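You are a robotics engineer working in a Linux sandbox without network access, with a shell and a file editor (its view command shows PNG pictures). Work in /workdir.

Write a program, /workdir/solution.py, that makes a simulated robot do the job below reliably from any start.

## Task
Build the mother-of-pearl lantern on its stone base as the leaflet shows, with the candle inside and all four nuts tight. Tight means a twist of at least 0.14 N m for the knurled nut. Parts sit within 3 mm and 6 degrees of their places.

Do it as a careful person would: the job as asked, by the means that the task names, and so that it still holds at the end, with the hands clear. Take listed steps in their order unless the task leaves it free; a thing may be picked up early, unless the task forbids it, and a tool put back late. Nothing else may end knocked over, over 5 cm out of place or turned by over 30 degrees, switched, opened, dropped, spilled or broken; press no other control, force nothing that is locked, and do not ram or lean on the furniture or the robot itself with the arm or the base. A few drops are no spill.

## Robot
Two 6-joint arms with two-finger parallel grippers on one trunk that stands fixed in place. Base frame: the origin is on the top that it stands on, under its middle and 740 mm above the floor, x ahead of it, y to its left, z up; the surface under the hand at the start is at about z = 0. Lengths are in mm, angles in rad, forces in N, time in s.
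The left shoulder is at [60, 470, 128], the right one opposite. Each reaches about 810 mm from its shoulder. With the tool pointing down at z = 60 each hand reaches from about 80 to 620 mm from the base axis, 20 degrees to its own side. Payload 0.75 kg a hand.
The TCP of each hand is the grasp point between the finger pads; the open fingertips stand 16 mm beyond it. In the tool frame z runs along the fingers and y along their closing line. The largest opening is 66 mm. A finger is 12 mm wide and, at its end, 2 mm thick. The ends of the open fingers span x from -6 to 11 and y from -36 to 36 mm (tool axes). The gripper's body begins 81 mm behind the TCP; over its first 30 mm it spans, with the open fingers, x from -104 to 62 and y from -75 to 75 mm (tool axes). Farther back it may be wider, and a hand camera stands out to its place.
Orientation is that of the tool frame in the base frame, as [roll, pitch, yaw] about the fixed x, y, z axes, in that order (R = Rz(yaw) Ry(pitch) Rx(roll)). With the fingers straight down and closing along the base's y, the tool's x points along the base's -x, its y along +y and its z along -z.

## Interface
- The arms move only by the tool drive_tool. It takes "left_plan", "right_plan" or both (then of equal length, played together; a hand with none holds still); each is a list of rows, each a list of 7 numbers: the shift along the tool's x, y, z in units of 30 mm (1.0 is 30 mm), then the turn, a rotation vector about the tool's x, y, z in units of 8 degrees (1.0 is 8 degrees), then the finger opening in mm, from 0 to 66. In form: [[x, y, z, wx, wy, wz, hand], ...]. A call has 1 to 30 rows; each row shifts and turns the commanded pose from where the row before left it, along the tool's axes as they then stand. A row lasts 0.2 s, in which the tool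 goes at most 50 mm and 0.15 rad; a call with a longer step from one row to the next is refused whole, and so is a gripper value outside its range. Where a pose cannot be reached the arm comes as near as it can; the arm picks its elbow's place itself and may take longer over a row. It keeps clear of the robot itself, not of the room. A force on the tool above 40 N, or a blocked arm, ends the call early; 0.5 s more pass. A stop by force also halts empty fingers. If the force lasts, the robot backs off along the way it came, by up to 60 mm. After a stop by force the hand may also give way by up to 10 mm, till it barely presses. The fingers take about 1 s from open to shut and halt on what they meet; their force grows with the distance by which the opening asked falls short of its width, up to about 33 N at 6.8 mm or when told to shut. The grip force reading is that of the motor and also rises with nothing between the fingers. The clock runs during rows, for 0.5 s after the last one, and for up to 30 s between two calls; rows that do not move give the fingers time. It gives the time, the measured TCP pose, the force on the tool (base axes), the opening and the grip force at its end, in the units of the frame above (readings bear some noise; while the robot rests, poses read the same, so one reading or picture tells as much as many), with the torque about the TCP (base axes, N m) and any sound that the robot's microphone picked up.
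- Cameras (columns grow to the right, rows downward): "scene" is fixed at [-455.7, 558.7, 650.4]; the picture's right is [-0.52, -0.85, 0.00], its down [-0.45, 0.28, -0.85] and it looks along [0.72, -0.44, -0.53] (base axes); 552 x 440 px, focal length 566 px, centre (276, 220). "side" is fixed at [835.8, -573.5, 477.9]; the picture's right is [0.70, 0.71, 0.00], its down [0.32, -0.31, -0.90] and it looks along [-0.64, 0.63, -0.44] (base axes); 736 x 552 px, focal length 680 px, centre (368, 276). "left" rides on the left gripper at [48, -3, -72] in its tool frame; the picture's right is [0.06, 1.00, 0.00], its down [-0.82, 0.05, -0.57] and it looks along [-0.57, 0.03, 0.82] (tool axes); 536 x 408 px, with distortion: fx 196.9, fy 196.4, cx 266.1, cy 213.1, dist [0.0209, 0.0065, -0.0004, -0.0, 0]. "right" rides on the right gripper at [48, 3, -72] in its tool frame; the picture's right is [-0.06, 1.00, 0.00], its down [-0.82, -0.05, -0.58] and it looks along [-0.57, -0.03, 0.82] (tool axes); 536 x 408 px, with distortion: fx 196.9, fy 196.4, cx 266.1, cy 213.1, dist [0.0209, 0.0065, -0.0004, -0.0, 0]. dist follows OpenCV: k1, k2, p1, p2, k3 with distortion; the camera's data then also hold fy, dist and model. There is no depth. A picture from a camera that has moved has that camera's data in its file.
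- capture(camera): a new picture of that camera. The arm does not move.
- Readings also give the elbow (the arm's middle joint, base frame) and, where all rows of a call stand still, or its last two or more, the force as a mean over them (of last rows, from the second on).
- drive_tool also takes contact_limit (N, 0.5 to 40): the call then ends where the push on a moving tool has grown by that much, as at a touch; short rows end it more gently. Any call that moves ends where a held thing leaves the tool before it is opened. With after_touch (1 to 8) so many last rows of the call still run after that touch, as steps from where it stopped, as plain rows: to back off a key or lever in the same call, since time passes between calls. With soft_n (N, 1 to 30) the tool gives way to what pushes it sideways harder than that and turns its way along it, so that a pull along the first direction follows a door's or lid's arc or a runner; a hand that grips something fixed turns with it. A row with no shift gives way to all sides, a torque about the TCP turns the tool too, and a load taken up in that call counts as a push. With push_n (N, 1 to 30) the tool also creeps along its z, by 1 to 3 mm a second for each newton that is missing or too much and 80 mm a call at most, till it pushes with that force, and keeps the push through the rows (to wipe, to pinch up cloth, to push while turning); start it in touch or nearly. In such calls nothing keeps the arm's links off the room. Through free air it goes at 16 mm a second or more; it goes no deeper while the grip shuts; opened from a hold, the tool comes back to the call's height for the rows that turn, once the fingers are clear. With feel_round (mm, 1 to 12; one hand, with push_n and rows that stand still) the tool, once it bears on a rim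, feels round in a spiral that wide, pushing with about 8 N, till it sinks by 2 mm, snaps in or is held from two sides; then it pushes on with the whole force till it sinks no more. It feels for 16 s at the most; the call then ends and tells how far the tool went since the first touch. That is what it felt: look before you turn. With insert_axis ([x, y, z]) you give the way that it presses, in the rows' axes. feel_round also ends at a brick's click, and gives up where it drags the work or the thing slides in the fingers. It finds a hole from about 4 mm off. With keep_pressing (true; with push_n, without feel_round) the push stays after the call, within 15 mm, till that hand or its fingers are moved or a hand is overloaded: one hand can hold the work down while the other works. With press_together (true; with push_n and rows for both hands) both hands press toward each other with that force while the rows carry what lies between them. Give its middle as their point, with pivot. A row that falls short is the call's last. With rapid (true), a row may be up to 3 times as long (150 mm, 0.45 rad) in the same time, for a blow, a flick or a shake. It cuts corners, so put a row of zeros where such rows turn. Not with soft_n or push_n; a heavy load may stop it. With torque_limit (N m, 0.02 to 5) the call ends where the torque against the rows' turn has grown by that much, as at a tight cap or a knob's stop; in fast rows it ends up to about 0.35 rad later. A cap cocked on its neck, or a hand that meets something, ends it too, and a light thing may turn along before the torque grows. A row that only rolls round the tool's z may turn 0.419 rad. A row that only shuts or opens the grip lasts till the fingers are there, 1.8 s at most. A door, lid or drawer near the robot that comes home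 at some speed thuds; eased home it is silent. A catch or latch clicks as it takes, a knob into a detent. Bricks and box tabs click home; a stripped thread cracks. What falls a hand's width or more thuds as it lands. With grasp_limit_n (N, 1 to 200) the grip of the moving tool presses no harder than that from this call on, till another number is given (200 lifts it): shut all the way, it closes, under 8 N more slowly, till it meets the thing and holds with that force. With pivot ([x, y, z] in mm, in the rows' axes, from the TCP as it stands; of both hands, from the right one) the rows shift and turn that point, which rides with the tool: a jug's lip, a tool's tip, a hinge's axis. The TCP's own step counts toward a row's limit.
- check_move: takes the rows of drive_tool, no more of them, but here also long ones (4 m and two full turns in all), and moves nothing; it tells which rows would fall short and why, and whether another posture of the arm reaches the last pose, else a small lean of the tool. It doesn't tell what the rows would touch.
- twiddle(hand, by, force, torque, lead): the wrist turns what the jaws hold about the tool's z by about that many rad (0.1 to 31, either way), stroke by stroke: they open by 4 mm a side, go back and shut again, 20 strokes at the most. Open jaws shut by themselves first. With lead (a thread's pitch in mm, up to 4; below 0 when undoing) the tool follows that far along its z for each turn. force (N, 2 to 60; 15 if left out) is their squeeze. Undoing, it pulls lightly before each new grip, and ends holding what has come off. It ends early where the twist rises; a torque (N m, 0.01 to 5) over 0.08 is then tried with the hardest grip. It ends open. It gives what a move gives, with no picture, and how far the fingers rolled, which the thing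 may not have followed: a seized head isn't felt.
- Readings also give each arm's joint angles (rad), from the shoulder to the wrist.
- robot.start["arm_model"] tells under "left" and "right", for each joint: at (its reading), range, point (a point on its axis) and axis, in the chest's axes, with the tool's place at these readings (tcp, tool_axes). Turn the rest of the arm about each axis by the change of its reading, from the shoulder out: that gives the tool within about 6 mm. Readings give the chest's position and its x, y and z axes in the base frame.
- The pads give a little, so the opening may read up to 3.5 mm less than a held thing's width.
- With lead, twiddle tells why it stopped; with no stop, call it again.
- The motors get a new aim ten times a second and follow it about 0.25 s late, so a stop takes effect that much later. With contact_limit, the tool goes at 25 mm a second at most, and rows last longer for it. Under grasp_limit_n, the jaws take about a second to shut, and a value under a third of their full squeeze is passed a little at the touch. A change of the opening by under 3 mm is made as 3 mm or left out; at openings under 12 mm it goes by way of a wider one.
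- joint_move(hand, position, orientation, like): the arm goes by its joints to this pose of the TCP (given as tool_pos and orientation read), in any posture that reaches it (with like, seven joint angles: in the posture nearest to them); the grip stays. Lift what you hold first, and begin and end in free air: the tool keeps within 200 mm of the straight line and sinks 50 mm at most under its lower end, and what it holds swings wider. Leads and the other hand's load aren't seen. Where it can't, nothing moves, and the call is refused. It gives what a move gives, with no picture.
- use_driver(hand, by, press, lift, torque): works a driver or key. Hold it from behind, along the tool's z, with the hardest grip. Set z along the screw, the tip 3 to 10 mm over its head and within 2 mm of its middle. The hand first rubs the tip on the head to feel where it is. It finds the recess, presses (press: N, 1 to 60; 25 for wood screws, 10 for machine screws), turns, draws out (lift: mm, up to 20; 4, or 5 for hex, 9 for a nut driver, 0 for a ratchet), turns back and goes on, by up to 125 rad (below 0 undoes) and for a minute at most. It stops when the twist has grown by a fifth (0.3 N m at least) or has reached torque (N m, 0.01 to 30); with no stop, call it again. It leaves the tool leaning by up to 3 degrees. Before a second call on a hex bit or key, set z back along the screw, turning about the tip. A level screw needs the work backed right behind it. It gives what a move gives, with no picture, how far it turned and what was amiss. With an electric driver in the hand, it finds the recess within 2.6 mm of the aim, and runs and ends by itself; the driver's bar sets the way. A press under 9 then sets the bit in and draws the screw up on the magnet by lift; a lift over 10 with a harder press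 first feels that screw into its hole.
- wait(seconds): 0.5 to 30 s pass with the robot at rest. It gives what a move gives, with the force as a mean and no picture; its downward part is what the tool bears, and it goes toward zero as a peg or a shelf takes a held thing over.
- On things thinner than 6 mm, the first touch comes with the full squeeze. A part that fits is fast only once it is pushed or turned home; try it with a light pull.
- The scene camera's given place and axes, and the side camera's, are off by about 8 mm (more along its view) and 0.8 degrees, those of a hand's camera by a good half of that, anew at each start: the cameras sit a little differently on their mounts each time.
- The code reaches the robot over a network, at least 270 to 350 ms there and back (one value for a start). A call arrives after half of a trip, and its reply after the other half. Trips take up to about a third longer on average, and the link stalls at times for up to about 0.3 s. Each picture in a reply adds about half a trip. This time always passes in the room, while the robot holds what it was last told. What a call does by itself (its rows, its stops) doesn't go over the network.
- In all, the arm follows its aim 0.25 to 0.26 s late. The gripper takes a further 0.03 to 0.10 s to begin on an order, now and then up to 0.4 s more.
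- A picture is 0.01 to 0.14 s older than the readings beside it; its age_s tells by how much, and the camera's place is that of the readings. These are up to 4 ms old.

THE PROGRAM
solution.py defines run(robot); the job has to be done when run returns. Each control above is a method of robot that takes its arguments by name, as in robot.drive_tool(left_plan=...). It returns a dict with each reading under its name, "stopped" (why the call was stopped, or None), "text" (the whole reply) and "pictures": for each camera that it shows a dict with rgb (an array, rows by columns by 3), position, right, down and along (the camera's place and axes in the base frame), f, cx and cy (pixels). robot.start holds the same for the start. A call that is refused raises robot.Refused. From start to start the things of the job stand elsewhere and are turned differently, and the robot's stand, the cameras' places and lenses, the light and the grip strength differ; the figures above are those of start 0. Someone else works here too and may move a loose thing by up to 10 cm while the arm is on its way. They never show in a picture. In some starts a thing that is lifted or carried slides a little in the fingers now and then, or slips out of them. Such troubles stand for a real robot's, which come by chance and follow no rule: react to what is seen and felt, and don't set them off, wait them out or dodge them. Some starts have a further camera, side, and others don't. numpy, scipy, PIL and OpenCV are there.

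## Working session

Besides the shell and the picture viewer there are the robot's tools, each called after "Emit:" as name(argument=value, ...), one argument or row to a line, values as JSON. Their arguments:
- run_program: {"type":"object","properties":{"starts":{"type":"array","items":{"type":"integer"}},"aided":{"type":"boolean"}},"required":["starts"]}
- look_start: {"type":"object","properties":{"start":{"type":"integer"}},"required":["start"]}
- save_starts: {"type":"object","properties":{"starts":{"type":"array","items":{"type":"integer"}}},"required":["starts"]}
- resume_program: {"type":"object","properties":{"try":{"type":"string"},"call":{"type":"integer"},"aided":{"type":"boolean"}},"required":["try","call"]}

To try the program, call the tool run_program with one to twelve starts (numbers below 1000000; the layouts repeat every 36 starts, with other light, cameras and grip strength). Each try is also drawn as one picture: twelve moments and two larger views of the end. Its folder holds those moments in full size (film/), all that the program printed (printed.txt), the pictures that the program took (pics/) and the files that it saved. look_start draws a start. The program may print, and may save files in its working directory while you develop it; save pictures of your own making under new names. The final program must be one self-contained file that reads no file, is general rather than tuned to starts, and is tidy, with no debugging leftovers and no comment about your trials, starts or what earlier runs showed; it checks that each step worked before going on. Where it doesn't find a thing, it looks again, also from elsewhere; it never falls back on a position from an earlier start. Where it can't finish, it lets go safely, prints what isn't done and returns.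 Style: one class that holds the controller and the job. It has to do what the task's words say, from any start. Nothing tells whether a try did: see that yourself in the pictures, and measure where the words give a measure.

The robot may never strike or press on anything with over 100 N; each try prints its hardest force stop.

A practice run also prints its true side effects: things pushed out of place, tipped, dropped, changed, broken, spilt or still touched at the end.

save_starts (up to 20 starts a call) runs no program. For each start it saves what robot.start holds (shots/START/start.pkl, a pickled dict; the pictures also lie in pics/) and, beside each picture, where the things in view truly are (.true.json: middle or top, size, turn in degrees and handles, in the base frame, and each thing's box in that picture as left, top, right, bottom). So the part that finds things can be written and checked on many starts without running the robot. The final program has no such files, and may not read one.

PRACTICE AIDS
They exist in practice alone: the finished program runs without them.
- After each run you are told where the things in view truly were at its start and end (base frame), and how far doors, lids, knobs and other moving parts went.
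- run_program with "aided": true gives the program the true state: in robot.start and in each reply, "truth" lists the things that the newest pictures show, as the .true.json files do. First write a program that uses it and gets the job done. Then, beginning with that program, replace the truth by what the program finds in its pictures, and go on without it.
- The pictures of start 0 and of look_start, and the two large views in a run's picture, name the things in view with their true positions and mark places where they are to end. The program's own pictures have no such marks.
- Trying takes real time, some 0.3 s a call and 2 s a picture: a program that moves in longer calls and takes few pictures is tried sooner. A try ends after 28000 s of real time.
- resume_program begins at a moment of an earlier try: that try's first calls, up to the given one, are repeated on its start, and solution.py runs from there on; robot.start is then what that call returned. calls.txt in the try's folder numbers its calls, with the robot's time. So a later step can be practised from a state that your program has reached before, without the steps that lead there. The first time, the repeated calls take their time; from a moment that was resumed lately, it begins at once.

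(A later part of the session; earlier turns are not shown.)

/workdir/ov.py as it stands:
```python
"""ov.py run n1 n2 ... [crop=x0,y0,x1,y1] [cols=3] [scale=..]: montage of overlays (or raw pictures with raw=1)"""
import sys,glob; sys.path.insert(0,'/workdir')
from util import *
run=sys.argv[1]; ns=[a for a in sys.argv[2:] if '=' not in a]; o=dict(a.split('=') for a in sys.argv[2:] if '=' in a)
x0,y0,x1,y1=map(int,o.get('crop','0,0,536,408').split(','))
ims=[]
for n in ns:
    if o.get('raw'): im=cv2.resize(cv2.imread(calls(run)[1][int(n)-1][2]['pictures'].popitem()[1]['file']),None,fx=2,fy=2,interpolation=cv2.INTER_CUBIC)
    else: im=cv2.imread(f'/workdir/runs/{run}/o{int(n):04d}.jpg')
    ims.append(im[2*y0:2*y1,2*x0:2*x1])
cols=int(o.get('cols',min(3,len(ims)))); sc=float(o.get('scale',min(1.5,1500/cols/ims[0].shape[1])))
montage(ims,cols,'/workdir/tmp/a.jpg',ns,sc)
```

```bash
cd /workdir && ls && wc -l src/*.py && grep -n "def resists_pull" -A48 src/h_handling.py
```

```text
boot.py
boot2.py
boot3.py
carve.py
core.py
dev.py
exp.py
geo0.py
kin0.py
kin1.py
lab.py
lg.sh
lib0.py
mk.py
mkres.py
mv.py
ov.py
pics
runs
shots
show.py
solution.py
src
start0
sub.py
tmp
util.py
vis0.py
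   149 src/a_geometry.py
   327 src/b_shapes.py
   222 src/c_pictures.py
   224 src/d_filter.py
   210 src/e_seeing.py
   211 src/f_motion.py
   197 src/g_planning.py
   379 src/h_handling.py
  1919 total
198:    def resists_pull(self, arm):
199-        """Pulls the held part up a little; gives whether that takes more force than the arm's friction would."""
200-        start = self.pose(arm)
201-        for height in (3.5, 7):
202-            try:
203-                self.glide(arm, shift(z=height) @ start, 3, learn=False)
204-            except Trouble:
205-                if not arm.held:
206-                    raise
207-                break
208-            self.note("  pull", height, self.reading[arm.side + "_ft_force"], "rise %.1f" % (self.pose(arm) - start)[2, 3])  # DEV
209-            if -self.reading[arm.side + "_ft_force"][2] > 18:
210-                return True
211-        return False
212-
213-    def catch_thread(self, arm, seat, grip):
214-        """Gives the nut on its rod a first stroke and tries it with a light pull; turns back if it is not fast."""
215-        self.roll(arm, STROKE, torque_limit=0.15)
216-        resisted = self.resists_pull(arm)
217-        self.look(arm, dragged=True)
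218-        self.relax(arm)
219-        self.note("  pulled", self.show(inv(self.place_of(seat)) @ self.pose(arm) @ grip))  # DEV
220-        offset = (self.pose(arm) @ grip - self.place_of(seat))[:3, 3]
221-        if (resisted or offset[2] < THREAD + 3) and norm(offset[:2]) < 4.5:
222-            return True
223-        self.roll(arm, -STROKE)
224-        return False
225-
226-    def firm_up(self, arm):
227-        """Turns the wrist on in small steps, till the twist is ample or the pads slip; gives the highest twist."""
228-        twists, highest = [], 0.0
229-        while len(twists) < 20 and arm.aim[5] < JOINT_HIGH[5] and highest < AMPLE_TWIST and arm.opening > 10:
230-            self.roll(arm, arm.aim[5] + 0.025)
231-            twists.append(self.twist(arm))
232-            highest = max(highest, sum(twists[-4:]) / 4)
233-        return highest
234-
235-    def screw_down(self, nut):
236-        """Turns a nut down its rod, stroke by stroke, until the twist is ample or as high as the pads can bring it."""
237-        stations = [station for station in self.free_seats(nut, self.obstacles(nut)) if station.seat == nut.seat]
238-        holds = [hold for station in stations for hold in self.holds_at(station)]
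239-        if not holds:
240-            raise Trouble("no hand gets at a nut on its rod")
241-        hold = min(holds, key=lambda hold: hold.cost)
242-        arm, seat = hold.arm, hold.station.local
243-
244-        def height():
245-            return nut.local[2, 3] - seat[2, 3]
246-
```

```bash
cd /workdir && cat tmp/pulls.py; cat lg.sh; ./lg.sh 038_start270 180 260 | cut -c1-200 | head -120
```

```text
import sys,re,glob; sys.path.insert(0,'/workdir')
from util import *
import numpy as np
rows=[]
for d in sorted(glob.glob('/workdir/runs/0[23]*_start*')):
    run=d.split('/')[-1]
    if int(run[:3]) not in (24,26,28,29,33,35): continue
    L=open(d+'/printed.txt').read().splitlines()
    try: st,cs=calls(run)
    except Exception as e: print(run,e); continue
    for i,l in enumerate(L):
        m=re.match(r'\s*(\d+)\s+pulled \(([-\d. ]+)\|',l)
        if not m: continue
        n=int(m.group(1)); off=list(map(float,m.group(2).split()))
        side='right' if 'right_plan' in cs[n-1][1] else 'left'
        k=n-2
        while cs[k][0]!='capture': k-=1
        pull=cs[k-1][2]; before=cs[k-2][2]
        nxt=[x for x in L[i+1:i+4] if 'roll' not in x][0]
        pre=[x for x in L[i-4:i] if 'roll' not in x and 'STOP' not in x][-1]
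        z0=re.search(r'\(([-\d. ]+)\|',pre)
        rows.append((run,n,side,off,float(z0.group(1).split()[2]) if z0 else -1,pull[side+'_ft_force'][2],pull[side+'_tool_pos'][2]-before[side+'_tool_pos'][2],nxt.strip()[:70]))
import pickle; pickle.dump(rows,open('/workdir/tmp/pulls.pkl','wb'))
acc=[r for r in rows if ' left ' in r[7]]; rej=[r for r in rows if ' left ' not in r[7]]
print(len(acc),len(rej))
print('z',np.percentile([r[3][2] for r in acc],[0,5,25,50,75,90,95,99,100]).round(1))
print('F',np.percentile([r[5] for r in acc],[0,5,25,50,75,90,95,99,100]).round(1))
print('rise',np.percentile([r[6] for r in acc],[0,5,25,50,75,90,95,99,100]).round(1))
for r in rej: print(r[0],r[1],r[2][0],r[3],'from',r[4],'F',r[5],'rise %.1f'%r[6],r[7])
#!/bin/bash
# lg.sh run from to [width]
grep -v "^Setback" runs/$1/printed.txt | awk -v a=$2 -v b=$3 '$1+0>=a && $1+0<=b' | grep -v "roll -2.70" | cut -c1-${4:-125}
 181 held (-0.2 0.1 0.6 | 0.3 -0.4 -0.1) share 0.27
 181 LEAVE post 3 left tilt 12 [286.  54.  31.] seat 0 q [-1.03  0.31  1.52 -0.1   1.14  0.49] cost 0.2 drop 0
 184 TROUBLE the post has slid in the fingers
 184 LEAVE post 3 left tilt 16 [374.  53.  31.] seat 1 q [-1.01  0.49  1.25  0.26  1.27 -1.15] cost 0.3 drop 0
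 189   to 127.5: (-4.8 0.5 142.0 | -1.3 2.7 -0.2) share 0.30 (0.4 0.0 -1.4 | 0.1 -3.8 -0.1)
 189 TROUBLE the post has slid in the fingers
 189 LEAVE post 3 left tilt 22 [374.  53.  31.] seat 1 q [-1.05  0.45  1.32  0.37  1.19 -1.24] cost 0.3 drop 0
 192 TROUBLE the post has slid in the fingers
 192 LEAVE post 3 left tilt 26 [374.  53.  31.] seat 1 q [-0.8   0.38  1.47 -0.36  1.01  0.84] cost 0.5 drop 0
 195 TROUBLE the post has slid in the fingers
 196 LEAVE post 3 left tilt 37 [285.  54.  31.] seat 0 q [-1.34  0.3   1.65  0.71  1.13 -1.7 ] cost 0.5 drop 0
 201   to 127.5: (2.0 -0.0 145.7 | -1.1 1.8 0.0) share 0.38 (0.8 -0.0 1.0 | 0.6 -3.7 -0.6)
 201 TROUBLE the post has slid in the fingers
 201 LEAVE post 3 left tilt 41 [285.  54.  31.] seat 0 q [-1.36  0.3   1.69  0.79  1.1  -1.78] cost 0.6 drop 0
 206   to 127.5: (3.1 0.2 142.6 | -1.1 1.3 0.1) share 0.51 (1.1 -0.0 -0.2 | 0.1 -2.9 -0.1)
 206 TROUBLE the post has slid in the fingers
 206 LEAVE post 3 left tilt 45 [286. 141.  31.] seat 3 q [-1.34  0.06  2.08  0.96  1.01 -1.95] cost 0.8 drop 0
 211   to 127.5: (-4.3 -3.1 125.8 | -0.9 0.6 0.2) share 0.12 (-0.0 -0.0 -0.0 | 0.0 -0.0 0.0)
 213   to 127.5: (-1.4 -2.0 127.0 | -0.2 0.4 0.2) share 0.20 (-0.0 -0.0 -0.0 | 0.0 -0.0 -0.0)
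 215   to 127.5: (-0.0 1.1 126.4 | 0.1 -0.1 -0.1) share 0.10 (-0.0 -0.0 -0.0 | 0.0 -0.0 -0.0)
 217   to 117.5: (-0.9 -0.2 118.1 | -0.5 0.1 0.5) share 0.10 (-0.0 -0.0 -0.0 | -0.0 -0.0 -0.0)
 219   to 105.5: (-0.5 -1.5 107.9 | -0.9 -0.1 0.6) share 0.10 (-0.0 -0.0 -0.0 | -0.0 -0.0 -0.0)
 220 STOP stopped in row 28 (left hand): the force on the tool passed its limit at 40 N (the readings are from after the stop
 222 TROUBLE the left arm was stopped: stopped in row 28 (left hand): the force on the tool passed its limit at 40 N (the rea
 223 LEAVE post 3 left tilt 45 [284.  54.  31.] seat 0 q [-1.39  0.3   1.73  0.9   1.1  -1.88] cost 0.7 drop 0
 228   to 127.5: (28.9 8.6 127.4 | 2.0 -20.3 0.7) share 0.25 (-8.7 -0.1 0.1 | 0.9 20.3 0.1)
 228 TROUBLE the post has slid in the fingers
 229 LEAVE post 3 left tilt 25 [371.  52.  31.] seat 1 q [-1.07  0.41  1.39  0.41  1.12 -1.26] cost 0.3 drop 0
 232 TROUBLE the post has slid in the fingers
 232 LEAVE post 3 left tilt 35 [283.  54.  31.] seat 0 q [-0.9   0.13  1.83 -0.57  0.8   0.92] cost 0.5 drop 0
 235 TROUBLE the post has slid in the fingers
 235 LEAVE post 3 left tilt 51 [283.  54.  31.] seat 0 q [-1.43  0.28  1.76  1.01  1.14 -2.  ] cost 0.9 drop 0
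 240   to 127.5: (0.3 0.6 127.3 | -0.1 -0.5 0.2) share 0.59 (-0.2 0.1 0.4 | 0.0 0.6 -0.0)
 242   to 117.5: (-0.5 0.4 114.9 | -0.1 0.0 0.1) share 0.59 (-0.2 0.1 0.3 | -0.0 0.4 0.0)
 244   to 105.5: (-1.1 0.0 103.1 | -0.2 -0.4 -0.1) share 0.59 (-0.2 0.0 0.5 | -0.2 0.7 0.3)
 247   to -2.0: (-0.3 -1.0 2.4 | -0.7 -0.0 -0.7) share 0.55 (-0.2 0.0 0.6 | -0.4 -0.2 0.5)
 251 left (0.0 0.0 -0.0 | -0.0 -0.0 -0.0) share 0.00
 251 TROUBLE the post is not where it was left
 260 discover post 3 [283.  54.  31.] [ 0. -0.  1.] rank 0 [0.51, 0.71, 0.44]
```

```bash
cd /workdir && cat src/h_handling.py | sed -n 1,197p
```

```text
    # ---- handling

    def confirm(self, view, part):
        """Checks by a new view that a part, or what it stands in, is where it was; a loose one may be a little off."""
        thing, least = part.parent or part, 0.6 if part.kind == "nut" else 0.3
        if thing is part and (part.share or 0) < least:
            self.fit_moved(view, part, [1, 1, 0, 0, 0, 1], [5, 5, 0, 0, 0, 3])
            self.note("second chance", part.share)  # DEV
            least += 0.15
        if max(thing.share or 0, part.share or 0) < least:
            self.lose(part if thing is self.base else thing)
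            raise Trouble(f"the {thing.kind} is not where it was")

    def confirm_base(self):
        """Checks by the last picture, if that shows its place, that the stone base is where it was."""
        if self.base.group_share is not None and self.base.group_share < 0.2:
            self.lose(self.base)
            raise Trouble("the base is not where it was")

    def withdraw(self, arm, height):
        """Lifts the hand straight up to a height."""
        self.glide(arm, shift(z=max(height - self.pose(arm)[2, 3], 0)) @ self.pose(arm), 7)

    def take(self, hold):
        """Grips a part and lifts it clear."""
        arm, part, grasp = hold.arm, hold.station.part, hold.grasp

        def tool(rise=0.0):
            return shift(z=rise) @ self.pose(part) @ hold.like @ grasp.tool

        part.tried.append((arm.side, tool()))
        self.call_on(arm)
        self.travel(arm, tool(hold.station.rise), grasp.opening)
        self.confirm(self.look(arm), part)
        self.note("confirm", part.share, (part.parent or part).share)  # DEV
        arm.clear_above = tool(hold.station.rise)[2, 3]
        if part.parent is self.base:
            self.glide(arm, tool(hold.station.rise - 15))
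            self.look(arm)
        for tries in range(3):
            self.glide(arm, tool(), again=tries > 0)
            self.look(arm)
            miss = step_of(inv(tool()) @ self.pose(arm))
            self.note("take miss", miss[:3].round(1), (miss[3:] / DEG).round(1), "share %.2f" % (part.share or 0))  # DEV
            if (abs(miss[:3]) < [1.8, 1.3, 1.8]).all():
                break
        if abs(miss[:3]).max() > 5:
            raise Trouble(f"the {arm.side} hand does not get to the {part.kind}")
        self.set_grip(arm, 0)
        self.note("gripped %.1f of %.1f" % (arm.opening, grasp.width), self.reading[arm.side + "_finger_force"])  # DEV
        if not -2.5 < arm.opening - grasp.width < 1.5:
            self.set_grip(arm, grasp.opening)
            self.lose(part)
            raise Trouble(f"the fingers did not get the {part.kind}")
        arm.held, part.width, part.seat, part.waits = part, arm.opening, None, False
        part.handled += 1
        held = self.pose(arm) @ motion(-miss * [1, 0, 1, 0, 1, 0]) @ inv(grasp.tool)
        self.locate(part, arm, held, [1, 0.4, 1, 0.7, 1.5, 0.7], self.pose(arm))
        self.withdraw(arm, arm.clear_above)
        self.look(arm)
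        self.note("held", self.show(part.local @ grasp.tool), "share %.2f" % (part.share or 0))  # DEV

    def leave(self, hold):
        """Brings the held part to its place and lets go of it."""
        arm, station, part = hold.arm, hold.station, hold.arm.held
        above = shift(z=station.rise) @ self.place_of(station) @ hold.like @ inv(part.local)
        self.call_on(arm)
        self.travel(arm, above)
        arm.clear_above = above[2, 3]
        self.look(arm)
        eyes = [arm]
        if station.parent is self.base:
            self.confirm_base()
        if part.kind in PLATES and (station.parent is self.base or station.parent and self.setbacks):
            eyes += self.watch(arm, station.rise)
        self.lower(hold, eyes)
        arm.held, part.regrip, released = None, False, self.pose(part)
        self.set_grip(arm, min(part.width + (10 if station.gate else 30), 66))
        self.note_at(part, station, self.place_of(station) @ hold.like, 1.5)
        self.withdraw(arm, arm.clear_above)
        shares = []
        for eye in eyes:
            self.look(eye, dragged=part.slack)
            shares.append(part.share or 0)
            self.note("left", self.show(inv(self.place_of(station) @ hold.like) @ self.pose(part)), "share %.2f" % (part.share or 0))  # DEV
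        height = (self.pose(part) - self.place_of(station))[2, 3]
        if max(shares) < 0.28:
            self.lose(part)
            part.last = released
            raise Trouble(f"the {part.kind} is not where it was left")
        if height > 3 and not part.slack:
            part.seat = None
            raise Trouble(f"the {part.kind} is stuck {height:.0f} mm above its place")
        if height < 0 and station.parent:
            part.local = shift(z=-height) @ part.local

    def lower(self, hold, eyes):
        """Lines the held part up over its place and lowers it, wiggling it through the opening where it catches."""
        arm, station = hold.arm, hold.station
        part, gate, grip = arm.held, station.gate, arm.held.local

        def goal():
            return self.place_of(station) @ hold.like

        def miss():
            """How far each corner of the part's foot is from its place."""
            corners = carry(goal(), part.form.corners)
            foot = corners[:, 2] < corners[:, 2].min() + 0.5
            return (carry(self.pose(part), part.form.corners) - corners)[foot]

        def sink(height, wiggle=0.0, **options):
            """Gives how high the part's foot then is."""
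            tool = shift(z=height) @ goal() @ inv(grip)
            if wiggle:
                self.wiggle(arm, tool, wiggle, 1.5 * DEG)
            else:
                self.glide(arm, tool, **options)
            for eye in eyes:
                self.look(eye)
            self.note("  wiggle" if wiggle else "  to", "%.1f:" % height, self.show(inv(goal()) @ self.pose(part)), "share %.2f" % (part.share or 0), self.show(grip @ inv(part.local)))  # DEV
            return miss()[:, 2].max()

        def enter(depth, limit, wiggle):
            return sink(depth, stride=4, learn=False) < limit or sink(depth, wiggle) < limit

        def check_grip():
            slide = step_of(inv(part.local @ hold.grasp.tool)) * [1, 1, 1, 60, 60, 60]
            if norm(slide) > (8 if part.kind == "pane" else 4):
                raise Trouble(f"the {part.kind} has slid in the fingers")

        end = hold.drop or -2
        for attempt in range(3):
            check_grip()
            for tries, enough in enumerate((1.2, 1.2, 1.6, 2.0, 2.4)):
                grip = part.local
                sink(gate + 5, again=tries > 0)
                check_grip()
                if norm(miss()[:, :2].mean(0)) < enough or not gate:
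                    break
            if not gate:
                sink(-1.5, stride=3, learn=False)
                return
            if part.kind == "nut":
                enter(gate - 4.5, gate - 0.7, 1.5 + attempt / 2)
                if self.catch_thread(arm, station, grip):
                    return
            else:
                steps = [(gate - 5, gate - 2, 2.5 + attempt), (gate - 17, gate - 12, 2)]
                steps = [step for step in steps if step[0] > end + 4]
                limit = end + 5
                if part.kind in PLATES:
                    limit = max(end + 12, gate / 2 - 3) if len(steps) > 1 else end + 6
                if all(enter(*step) for step in steps + [(end, limit, 1.5 if steps else 2.5 + attempt)]):
                    return
            sink(gate + 8)
        part.regrip = True
        raise Trouble(f"the {part.kind} does not go in")

    def put_down(self, arm):
        """Lowers the held part to a free spot of the table just as it hangs, and lets go."""
        part = arm.held
        low = carry(self.pose(part), part.form.corners)[:, 2].min()
        start, world = shift(z=-low) @ self.pose(arm), self.obstacles(part)
        hand, outward = self.hand(arm, [part.width + 20], part), chain(arm.side, arm.joints)[1][:3, 0]
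        turns = np.arange(0, 90, 6) * DEG * -np.sign(arm.joints[0])
        for reach, turn in itertools.product((0, -60, -120, -180, 60), turns):
            tool = shift(*SHOULDERS[arm.side]) @ spin(2, turn) @ shift(*reach * outward - SHOULDERS[arm.side]) @ start
            if room_to_limits(self.joints_to(arm, tool)).min() > 0 and clearance(hand, tool, world, 20) >= 20:
                self.travel(arm, shift(z=40) @ tool)
                arm.clear_above = self.pose(arm)[2, 3] + 40
                self.glide(arm, tool, 4, learn=False)
                self.set_grip(arm, min(part.width + 20, 66))
                arm.held = None
                self.lose(part)
                return self.clear_hands()
        raise Trouble(f"there is no room to set the {part.kind} down")

    # ---- screwing

    def roll(self, arm, wrist, stride=0.2, **limits):
        """Turns the wrist alone to an angle; gives whether that was stopped."""
        count = int(abs(wrist - arm.aim[5]) / stride) + 1
        rows = [[0.0] * 5 + [float((wrist - arm.aim[5]) / count / ROW_UNITS[5]), arm.grip]] * count
        arm.aim = np.r_[arm.aim[:5], wrist]
        stopped = any(self.order("drive_tool", arm, **{arm.side + "_plan": rows[first:first + 30]}, **limits)
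                      for first in range(0, count, 30))
        self.note("  roll %.2f -> %.3f" % (wrist, arm.joints[5]), arm.opening, self.reading[arm.side + "_ft_force"], "twist %.2f" % self.twist(arm), "STOP" * stopped)  # DEV
        if stopped:
            self.take_over(arm, arm.joints)
        self.check_hold(arm)
        return stopped

    def twist(self, arm):
        """The torque that opposes screwing in."""
        return -chain(arm.side, arm.joints)[6][:3, 2] @ self.reading[arm.side + "_torque"]
```

```bash
cd /workdir && python ov.py 038_start270 181 184 189 192 195 201 206 211 219 222 228 232 235 240 cols=5 crop=130,20,400,290 2>&1 | tail -3; grep -n "" runs/038_start270/calls.txt | sed -n 178,245p | cut -c1-130
```

```text
    ims.append(im[2*y0:2*y1,2*x0:2*x1])
               ~~^^^^^^^^^^^^^^^^^^^^^
TypeError: 'NoneType' object is not subscriptable
178:178 358.0 s capture
179:179 359.9 s drive_tool
180:180 362.8 s drive_tool
181:181 363.1 s capture
182:182 364.5 s joint_move
183:183 369.6 s drive_tool
184:184 369.9 s capture
185:185 371.4 s joint_move
186:186 376.0 s drive_tool
187:187 376.3 s capture
188:188 378.2 s drive_tool
189:189 378.5 s capture
190:190 379.9 s joint_move
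191:191 381.2 s drive_tool
192:192 381.5 s capture
193:193 382.9 s joint_move
194:194 387.5 s drive_tool
195:195 387.9 s capture
196:196 389.6 s drive_tool
197:197 390.8 s joint_move
198:198 395.4 s drive_tool
199:199 395.7 s capture
200:200 397.8 s drive_tool
201:201 398.2 s capture
202:202 399.6 s joint_move
203:203 400.8 s drive_tool
204:204 401.1 s capture
205:205 403.1 s drive_tool
206:206 403.4 s capture
207:207 404.8 s joint_move
208:208 407.0 s drive_tool
209:209 407.4 s capture
210:210 408.9 s drive_tool
211:211 409.3 s capture
212:212 410.8 s drive_tool
213:213 411.1 s capture
214:214 412.7 s drive_tool
215:215 413.0 s capture
216:216 415.2 s drive_tool
217:217 415.5 s capture
218:218 417.9 s drive_tool
219:219 418.2 s capture
220:220 424.9 s drive_tool
221:221 425.9 s joint_move
222:222 427.2 s drive_tool
223:223 432.0 s drive_tool
224:224 433.1 s joint_move
225:225 435.6 s drive_tool
226:226 435.9 s capture
227:227 437.6 s drive_tool
228:228 437.9 s capture
229:229 439.9 s drive_tool
230:230 441.0 s joint_move
231:231 443.7 s drive_tool
232:232 444.1 s capture
233:233 445.5 s joint_move
234:234 450.8 s drive_tool
235:235 451.1 s capture
236:236 452.5 s joint_move
237:237 458.4 s drive_tool
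238:238 458.7 s capture
239:239 460.4 s drive_tool
240:240 460.7 s capture
241:241 462.9 s drive_tool
242:242 463.2 s capture
243:243 465.3 s drive_tool
244:244 465.6 s capture
245:245 472.8 s drive_tool
```

```bash
cd /workdir && cat ov.py; ls runs/038_start270 | head -30; ls runs/038_start270/pics | sed -n 95,140p | tr '\n' ' '
```

```text
"""ov.py run n1 n2 ... [crop=x0,y0,x1,y1] [cols=3] [scale=..]: montage of overlays (or raw pictures with raw=1)"""
import sys,glob; sys.path.insert(0,'/workdir')
from util import *
run=sys.argv[1]; ns=[a for a in sys.argv[2:] if '=' not in a]; o=dict(a.split('=') for a in sys.argv[2:] if '=' in a)
x0,y0,x1,y1=map(int,o.get('crop','0,0,536,408').split(','))
ims=[]
for n in ns:
    if o.get('raw'): im=cv2.resize(cv2.imread(calls(run)[1][int(n)-1][2]['pictures'].popitem()[1]['file']),None,fx=2,fy=2,interpolation=cv2.INTER_CUBIC)
    else: im=cv2.imread(f'/workdir/runs/{run}/o{int(n):04d}.jpg')
    ims.append(im[2*y0:2*y1,2*x0:2*x1])
cols=int(o.get('cols',min(3,len(ims)))); sc=float(o.get('scale',min(1.5,1500/cols/ims[0].shape[1])))
montage(ims,cols,'/workdir/tmp/a.jpg',ns,sc)
calls.pkl
calls.txt
ck0054.pkl
ck0059.pkl
ck0080.pkl
ck0093.pkl
ck0103.pkl
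ck0114.pkl
ck0125.pkl
ck0133.pkl
ck0145.pkl
ck0153.pkl
ck0173.pkl
ck0181.pkl
ck0184.pkl
ck0189.pkl
ck0192.pkl
ck0195.pkl
ck0201.pkl
ck0206.pkl
ck0222.pkl
ck0228.pkl
ck0232.pkl
ck0235.pkl
ck0251.pkl
ck0269.pkl
ck0277.pkl
ck0293.pkl
ck0301.pkl
ck0319.pkl
1092_left.json 1092_left.png 1094_left.json 1094_left.png 1096_left.json 1096_left.png 109_right.json 109_right.png 1100_left.json 1100_left.png 1104_left.json 1104_left.png 1109_left.json 1109_left.png 1111_left.json 1111_left.png 1113_left.json 1113_left.png 1115_left.json 1115_left.png 1117_left.json 1117_left.png 1119_left.json 1119_left.png 111_right.json 111_right.png 1121_left.json 1121_left.png 1128_left.json 1128_left.png 1130_left.json 1130_left.png 1136_left.json 1136_left.png 113_right.json 113_right.png 1143_left.json 1143_left.png 1149_left.json 1149_left.png 1155_left.json 1155_left.png 1157_left.json 1157_left.png 1163_left.json 1163_left.png 
```

```bash
cd /workdir && ls runs/038_start270/o0*.jpg | sed -n 65,110p | xargs -n1 basename | tr '\n' ' '; python ov.py 038_start270 178 181 184 189 192 195 201 206 211 219 226 228 232 235 240 cols=5 crop=110,0,420,300 2>&1 | tail -3
```

```text
o0192.jpg o0195.jpg o0199.jpg o0201.jpg o0204.jpg o0206.jpg o0209.jpg o0211.jpg o0213.jpg o0215.jpg o0217.jpg o0219.jpg o0226.jpg o0228.jpg o0232.jpg o0235.jpg o0238.jpg o0240.jpg o0242.jpg o0244.jpg o0247.jpg o0251.jpg o0254.jpg o0257.jpg o0260.jpg o0263.jpg o0266.jpg o0269.jpg o0272.jpg o0274.jpg o0277.jpg o0280.jpg o0282.jpg o0284.jpg o0286.jpg o0289.jpg o0293.jpg o0296.jpg o0298.jpg o0301.jpg o0304.jpg o0306.jpg o0308.jpg o0310.jpg o0312.jpg o0315.jpg 
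```

View /workdir/tmp/a.jpg

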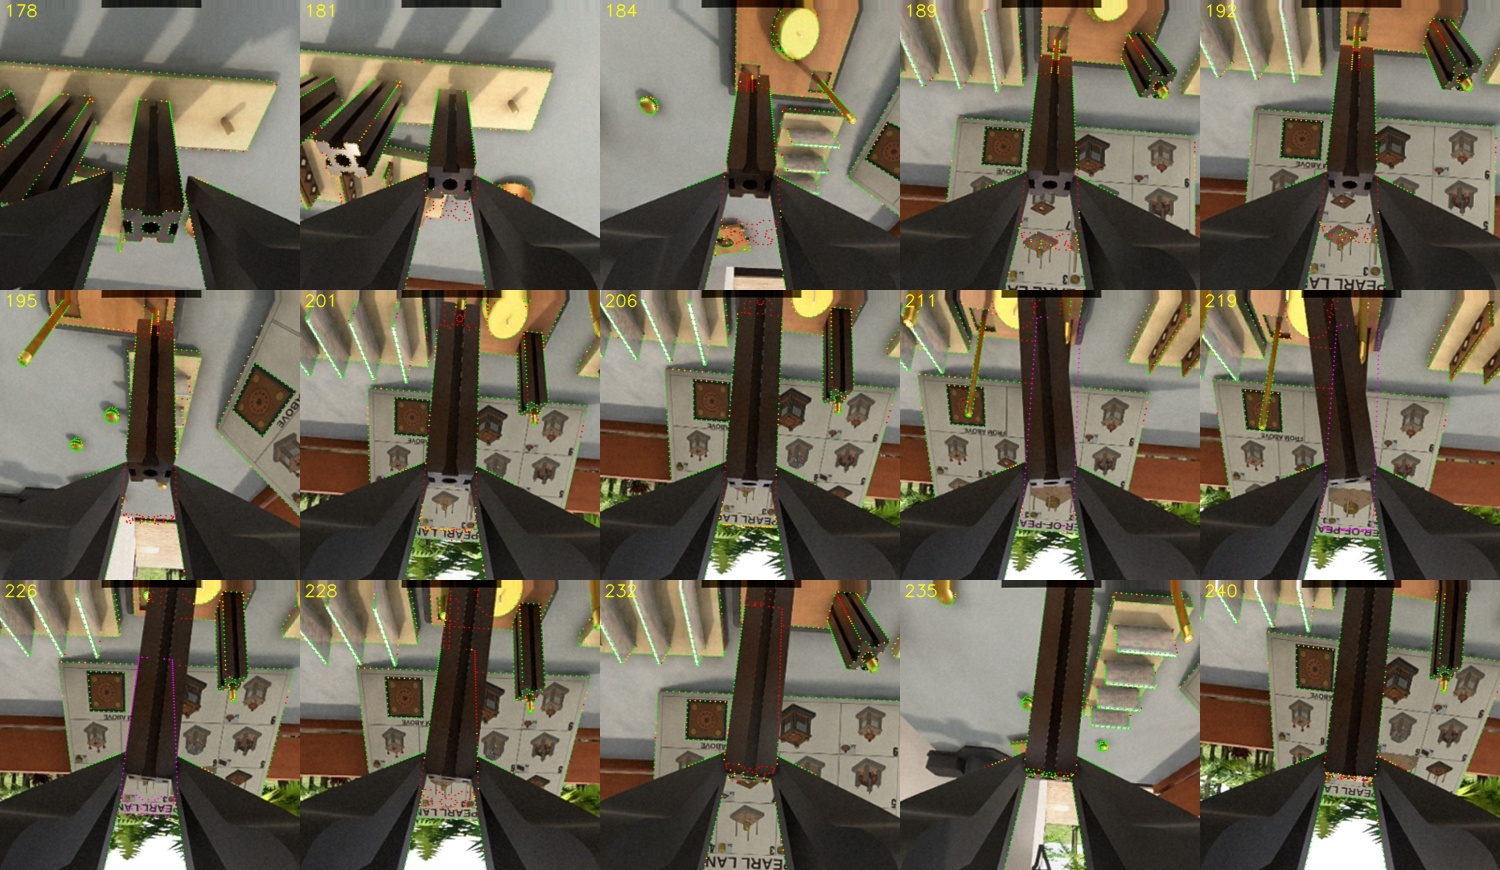

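```bash
cd /workdir && cat src/e_seeing.py
```

```text
    def all(self, kind):
        return [body for body in self.bodies if body.kind == kind]

    def group(self, body):
        """A body with all that stands in it."""
        return [body] + [child for child in self.bodies if child.parent is body]

    def note_at(self, body, station, pose, spread):
        """Notes a thing as resting at a station: on the table, in a slot or in its seat."""
        body.seat, body.gate, body.rank = station.seat, station.gate, station.rank
        body.slack = body.kind == "nut" and station.seat is not None
        if body.slack:
            self.locate(body, self.base, self.place_of(station) @ shift(z=THREAD), [0.3, 0.3, 1.5, 0.5, 0.5, 0])
        elif station.parent:
            self.locate(body, station.parent, pose, [0.7, 0.7, spread, 0.5, 0.5, 1])
        else:
            is_round = len(LOOKS[body.kind][1]) == 1 and abs(pose[2, 2]) > 0.99
            self.locate(body, None, pose, [spread, spread, 0, 0, 0, 0 if is_round else spread * (0.7 + station.rank)])

    def lose(self, body):
        body.last = body.last if body.local is None else self.pose(body)
        body.parent, body.local, body.seat, body.slack = None, None, None, False

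    def revisit(self, view):
        """Puts the estimate of an arm back to where it took a picture."""
        view.arm.joints, view.arm.opening = view.joints, view.opening
        self.age(view.arm)

    def look(self, arm, dragged=False):
        """Takes a picture with a hand and corrects the estimate by all that is known in it.

        A stroke on a nut may have dragged the lantern over the table.
        """
        picture = self.robot.capture(camera=arm.side)["pictures"][arm.side]
        view = develop(picture, arm.table)
        view.arm, view.opening = arm, arm.opening
        view.joints = joints_for(arm.side, camera_pose(picture) @ inv(arm.mount))
        self.revisit(view)
        self.learn_leads(arm)
        arm.travelled = []
        self.fit(view, self.fingers(arm))
        if arm.held and arm.held.kind in PLATES:
            self.fit(view, [arm.held])
        elif arm.held:
            self.fit_held(view, arm.held)
        for body in self.known():
            if body is self.base and dragged:
                self.fit_moved(view, body, [1.2, 1.2, 0, 0, 0, 0.6], [6, 6, 0, 0, 0, 3])
            elif body.parent is None:
                self.loosen(body, [0.1, 0.1, 0, 0, 0, 0.03])
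                body.group_share = self.fit(view, self.group(body))
        if self.other(arm).held:
            self.fit_held(view, self.other(arm).held)
        self.keep(view)  # DEV
        return view

    def fit_moved(self, view, body, slight, wide, axes=None):
        """Follows a body that has moved by a slight spread or, if the picture clearly says so, by a wide one."""
        before, fits, group = self.belief(), [], self.group(body)
        for spread in (slight, wide):
            self.believe(before)
            self.loosen(body, spread, axes)
            fits.append((self.fit(view, group) or 0, [member.share for member in group], self.belief()))
        body.group_share, shares, best = fits[1] if fits[1][0] > 1.25 * fits[0][0] else fits[0]
        for member, share in zip(group, shares):
            member.share = share
        self.believe(best)

    def fit_held(self, view, part):
        """Follows a part that may have slid between the fingers, if the picture shows it well enough."""
        before = self.belief()
        self.fit_moved(view, part, [1, 0.1, 1, 0.2, 1.5, 0.2], [5, 0.1, 5, 0.2, 8, 0.2], self.pose(part.parent))
        if part.group_share < LEAST_SHARE:
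            self.believe(before)

    def sightings(self, views, body, rank, rest):
        """The places on the table where a thing, resting in a given way, best explains what is left of some pictures.

        An outline tells little of how a post or a thing on its side is turned, so each turn has its list of places.
        """
        found, on_side = [], abs(rest[2, 2]) < 0.99
        members = [(body.form, shift())] + [(child.form, child.local) for child in self.group(body)[1:]]
        turns = np.array(range(0, 360, 30) if on_side else LOOKS[body.kind][1]) * DEG
        if body.last is not None and body.kind not in PARTS:
            turns = step_of(body.last)[5] + np.arange(-40, 41, 20) * DEG
        sides = self.middle + (TABLE_SIDE + self.middle_doubt) * np.array([-1, 1])
        for view in views:
            self.revisit(view)
            search = Record(members=members, telling=LOOKS[body.kind][0], to_camera=inv(self.camera(view.arm)),
                            sides=sides, corners=np.vstack([carry(slot, form.corners) for form, slot in members]))
            search.evidence, search.free = unexplained(view, self.scene(view, self.in_sight(view)))
            found += [(worth, pose, view) for worth, pose in best_poses(view, search, rest, turns) if worth > 0.25]
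            if sum(worth > 0.7 for worth, _, _ in found) > 1:
                break
        found.sort(key=lambda sighting: -sighting[0])
        turns = turns_about_z(12) if on_side else turns_about_z(36)[:9 if body.kind == "post" else 1]
        return [[Record(station=self.station(body, None, pose @ inv(rest) @ turn @ rest, None, rank=rank), view=view)
                 for _, pose, view in found[:2 if len(turns) > 1 else 5]] for turn in turns]

    def hideouts(self, part):
        """The free seats and slots right under a part's last place, and that place, if the part may be stuck there."""
        if part.kind not in PARTS or part.last is None or self.base.local is None:
            return []
        stations = [station for station in self.free_seats(part, None, leans=(0,)) + self.free_slots(part, None)
                    if norm((self.place_of(station) - part.last)[:2, 3]) < 20]
        if stations and 5 < (part.last - self.place_of(stations[0]))[2, 3] < stations[0].gate - 8:
            parent = stations[0].parent
            stations.append(self.station(part, parent, inv(self.pose(parent)) @ part.last, None, stations[0].gate))
        return stations

    def discover(self, views, body):
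        """Finds a thing in some pictures, at that one of its likely places which their edges bear out best.

        A fallen part may lie askew on something else; that is believed only if it fits clearly better.
        """
        now, guesses = [(arm, arm.joints, arm.opening) for arm in self.arms.values()], []
        if views:
            guesses += [[Record(station=station, view=views[0])] for station in self.hideouts(body)]
            for rank, rest in RESTS[body.kind][:1 if body.last is None else None]:
                guesses += self.sightings(views, body, rank, rest)
        before, best = self.belief(), None
        for alike, askew in itertools.product(guesses, range(1 + (body.kind in PARTS and body.last is not None))):
            for guess in alike:
                self.believe(before)
                self.note_at(body, guess.station, self.place_of(guess.station), 1 if guess.station.parent else 6)
                self.loosen(body, np.array([0, 0, 5, 6, 6, 0]) * (askew and not body.parent))
                shares = []
                for view in [guess.view] + [view for view in views if view is not guess.view]:
                    self.revisit(view)
                    shares.append(self.fit(view, [body] if body.parent else self.group(body)))
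                merit = np.median([share for share in shares if share is not None] or [0]) * (1 - 0.25 * askew)
                if merit > 0.3 and (body.parent or (shares[0] or 0) > 0.3):
                    if not best or merit > best.merit:
                        best = Record(merit=merit, station=guess.station, belief=self.belief())
                        self.note("discover", body.name, self.pose(body)[:3, 3].round(), self.pose(body)[:3, 2].round(2), "rank", body.rank, [round(float(s), 2) for s in shares if s])  # DEV
                    break
        if best:
            self.note_at(body, best.station, self.place_of(best.station), 0)
        else:
            body.seat, body.slack = None, False
        self.believe(best.belief if best else before)
        for arm, joints, opening in now:
            arm.joints, arm.opening = joints, opening
        return bool(best)

    def look_from(self, arm, tool):
        """The view from a pose, as a list that is empty if the hand does not get there."""
        try:
            self.call_on(arm)
            self.travel(arm, tool, None if arm.held else 66)
        except Trouble as trouble:
            print(f"A view is left out: {trouble}.")
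            return []
        return [self.look(arm)]

    def survey(self, again=False):
        """Looks over the whole table with both hands, from other poses each time, and finds what is not known."""
        views = []
        for arm in self.arms.values():
            for place in SURVEY:
                place = place + again * self.rng.uniform([-50, 0, 0, -5, -60], [0, 15, 20, 5, 60])
                views += self.look_from(arm, outward_pose(arm.side, *place))
        for body in self.bodies:
            if body.local is None:
                self.discover(views, body)
            if self.middle_doubt and self.base.local is not None:
                self.middle, self.middle_doubt = self.base.local[1, 3], 0.0

    def vantage(self, arm, point, asides, dips, distances, rate, rooms):
        """The best rated pose from which a hand's camera looks at a point, keeping clear of some (pack, room) pairs."""
        homeward, options = np.arctan2(*(point[:2] - SHOULDERS[arm.side][:2])[::-1]), []
        for aside, dip, distance, roll in itertools.product(asides, dips, distances, range(0, 360, 30)):
            sight = shift(*point) @ spin(2, homeward + aside * DEG) @ spin(1, (90 + dip) * DEG)
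            tool = sight @ spin(2, roll * DEG) @ shift(z=-distance) @ spin(1, 18 * DEG) @ shift(*-arm.mount[:3, 3])
            joints = joints_for(arm.side, tool)
            if room_to_limits(joints).min() > 0.15:
                options.append((rate(distance, sight[:3, 2]) + 25 * norm(joints[3:] - arm.joints[3:]), tool, joints))
        hand = self.hand(arm, [66])
        for _, tool, joints in sorted(options, key=lambda option: option[0]):
            if (carry(tool, hand.corners)[:, 2].min() > 45 and self.leeway(arm, joints, hand, 15) >= 15
                    and all(clearance(hand, tool, world, room) >= room for world, room in rooms)):
                return tool
        return None

    def inspect(self, body, distance):
        """Views of a thing's place from up to three sides, from about some distance."""
        point = carry(body.last if body.local is None else self.pose(body), body.form.centre)
        if body.local is None and not self.hideouts(body):
            point[2] = min(point[2], body.form.radius)
        arm = min(self.arms.values(), key=lambda arm: norm(point[:2] - SHOULDERS[arm.side][:2]))
        rooms, distances, views = [(self.obstacles(), 25)], distance * np.array([1, 1.2, 1.5, 1.9, 2.4]), []
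        for aside in (-75, 0, 75):
            tool = self.vantage(arm, point, aside + np.array([-30, 0, 30]), (45, 60, 75), distances,
                                lambda away, sight: 2 * away + 100 * abs(sight[2] + 0.87), rooms)
            views += [] if tool is None else self.look_from(arm, tool)
        return views

    def find_again(self, body):
        """Looks for a lost thing around its last place, and then everywhere; a close look tells how a part rests."""
        if body.last is None or not self.discover(self.inspect(body, 280), body):
            self.survey(again=True)
        if body.local is not None and body.kind in PARTS:
            last, views = body.last, self.inspect(body, 130 + body.form.radius)
            if views:
                self.lose(body)
                self.discover(views, body)
                body.last = last
        if body.local is None:
            raise Trouble(f"the {body.kind} is not to be seen")
```

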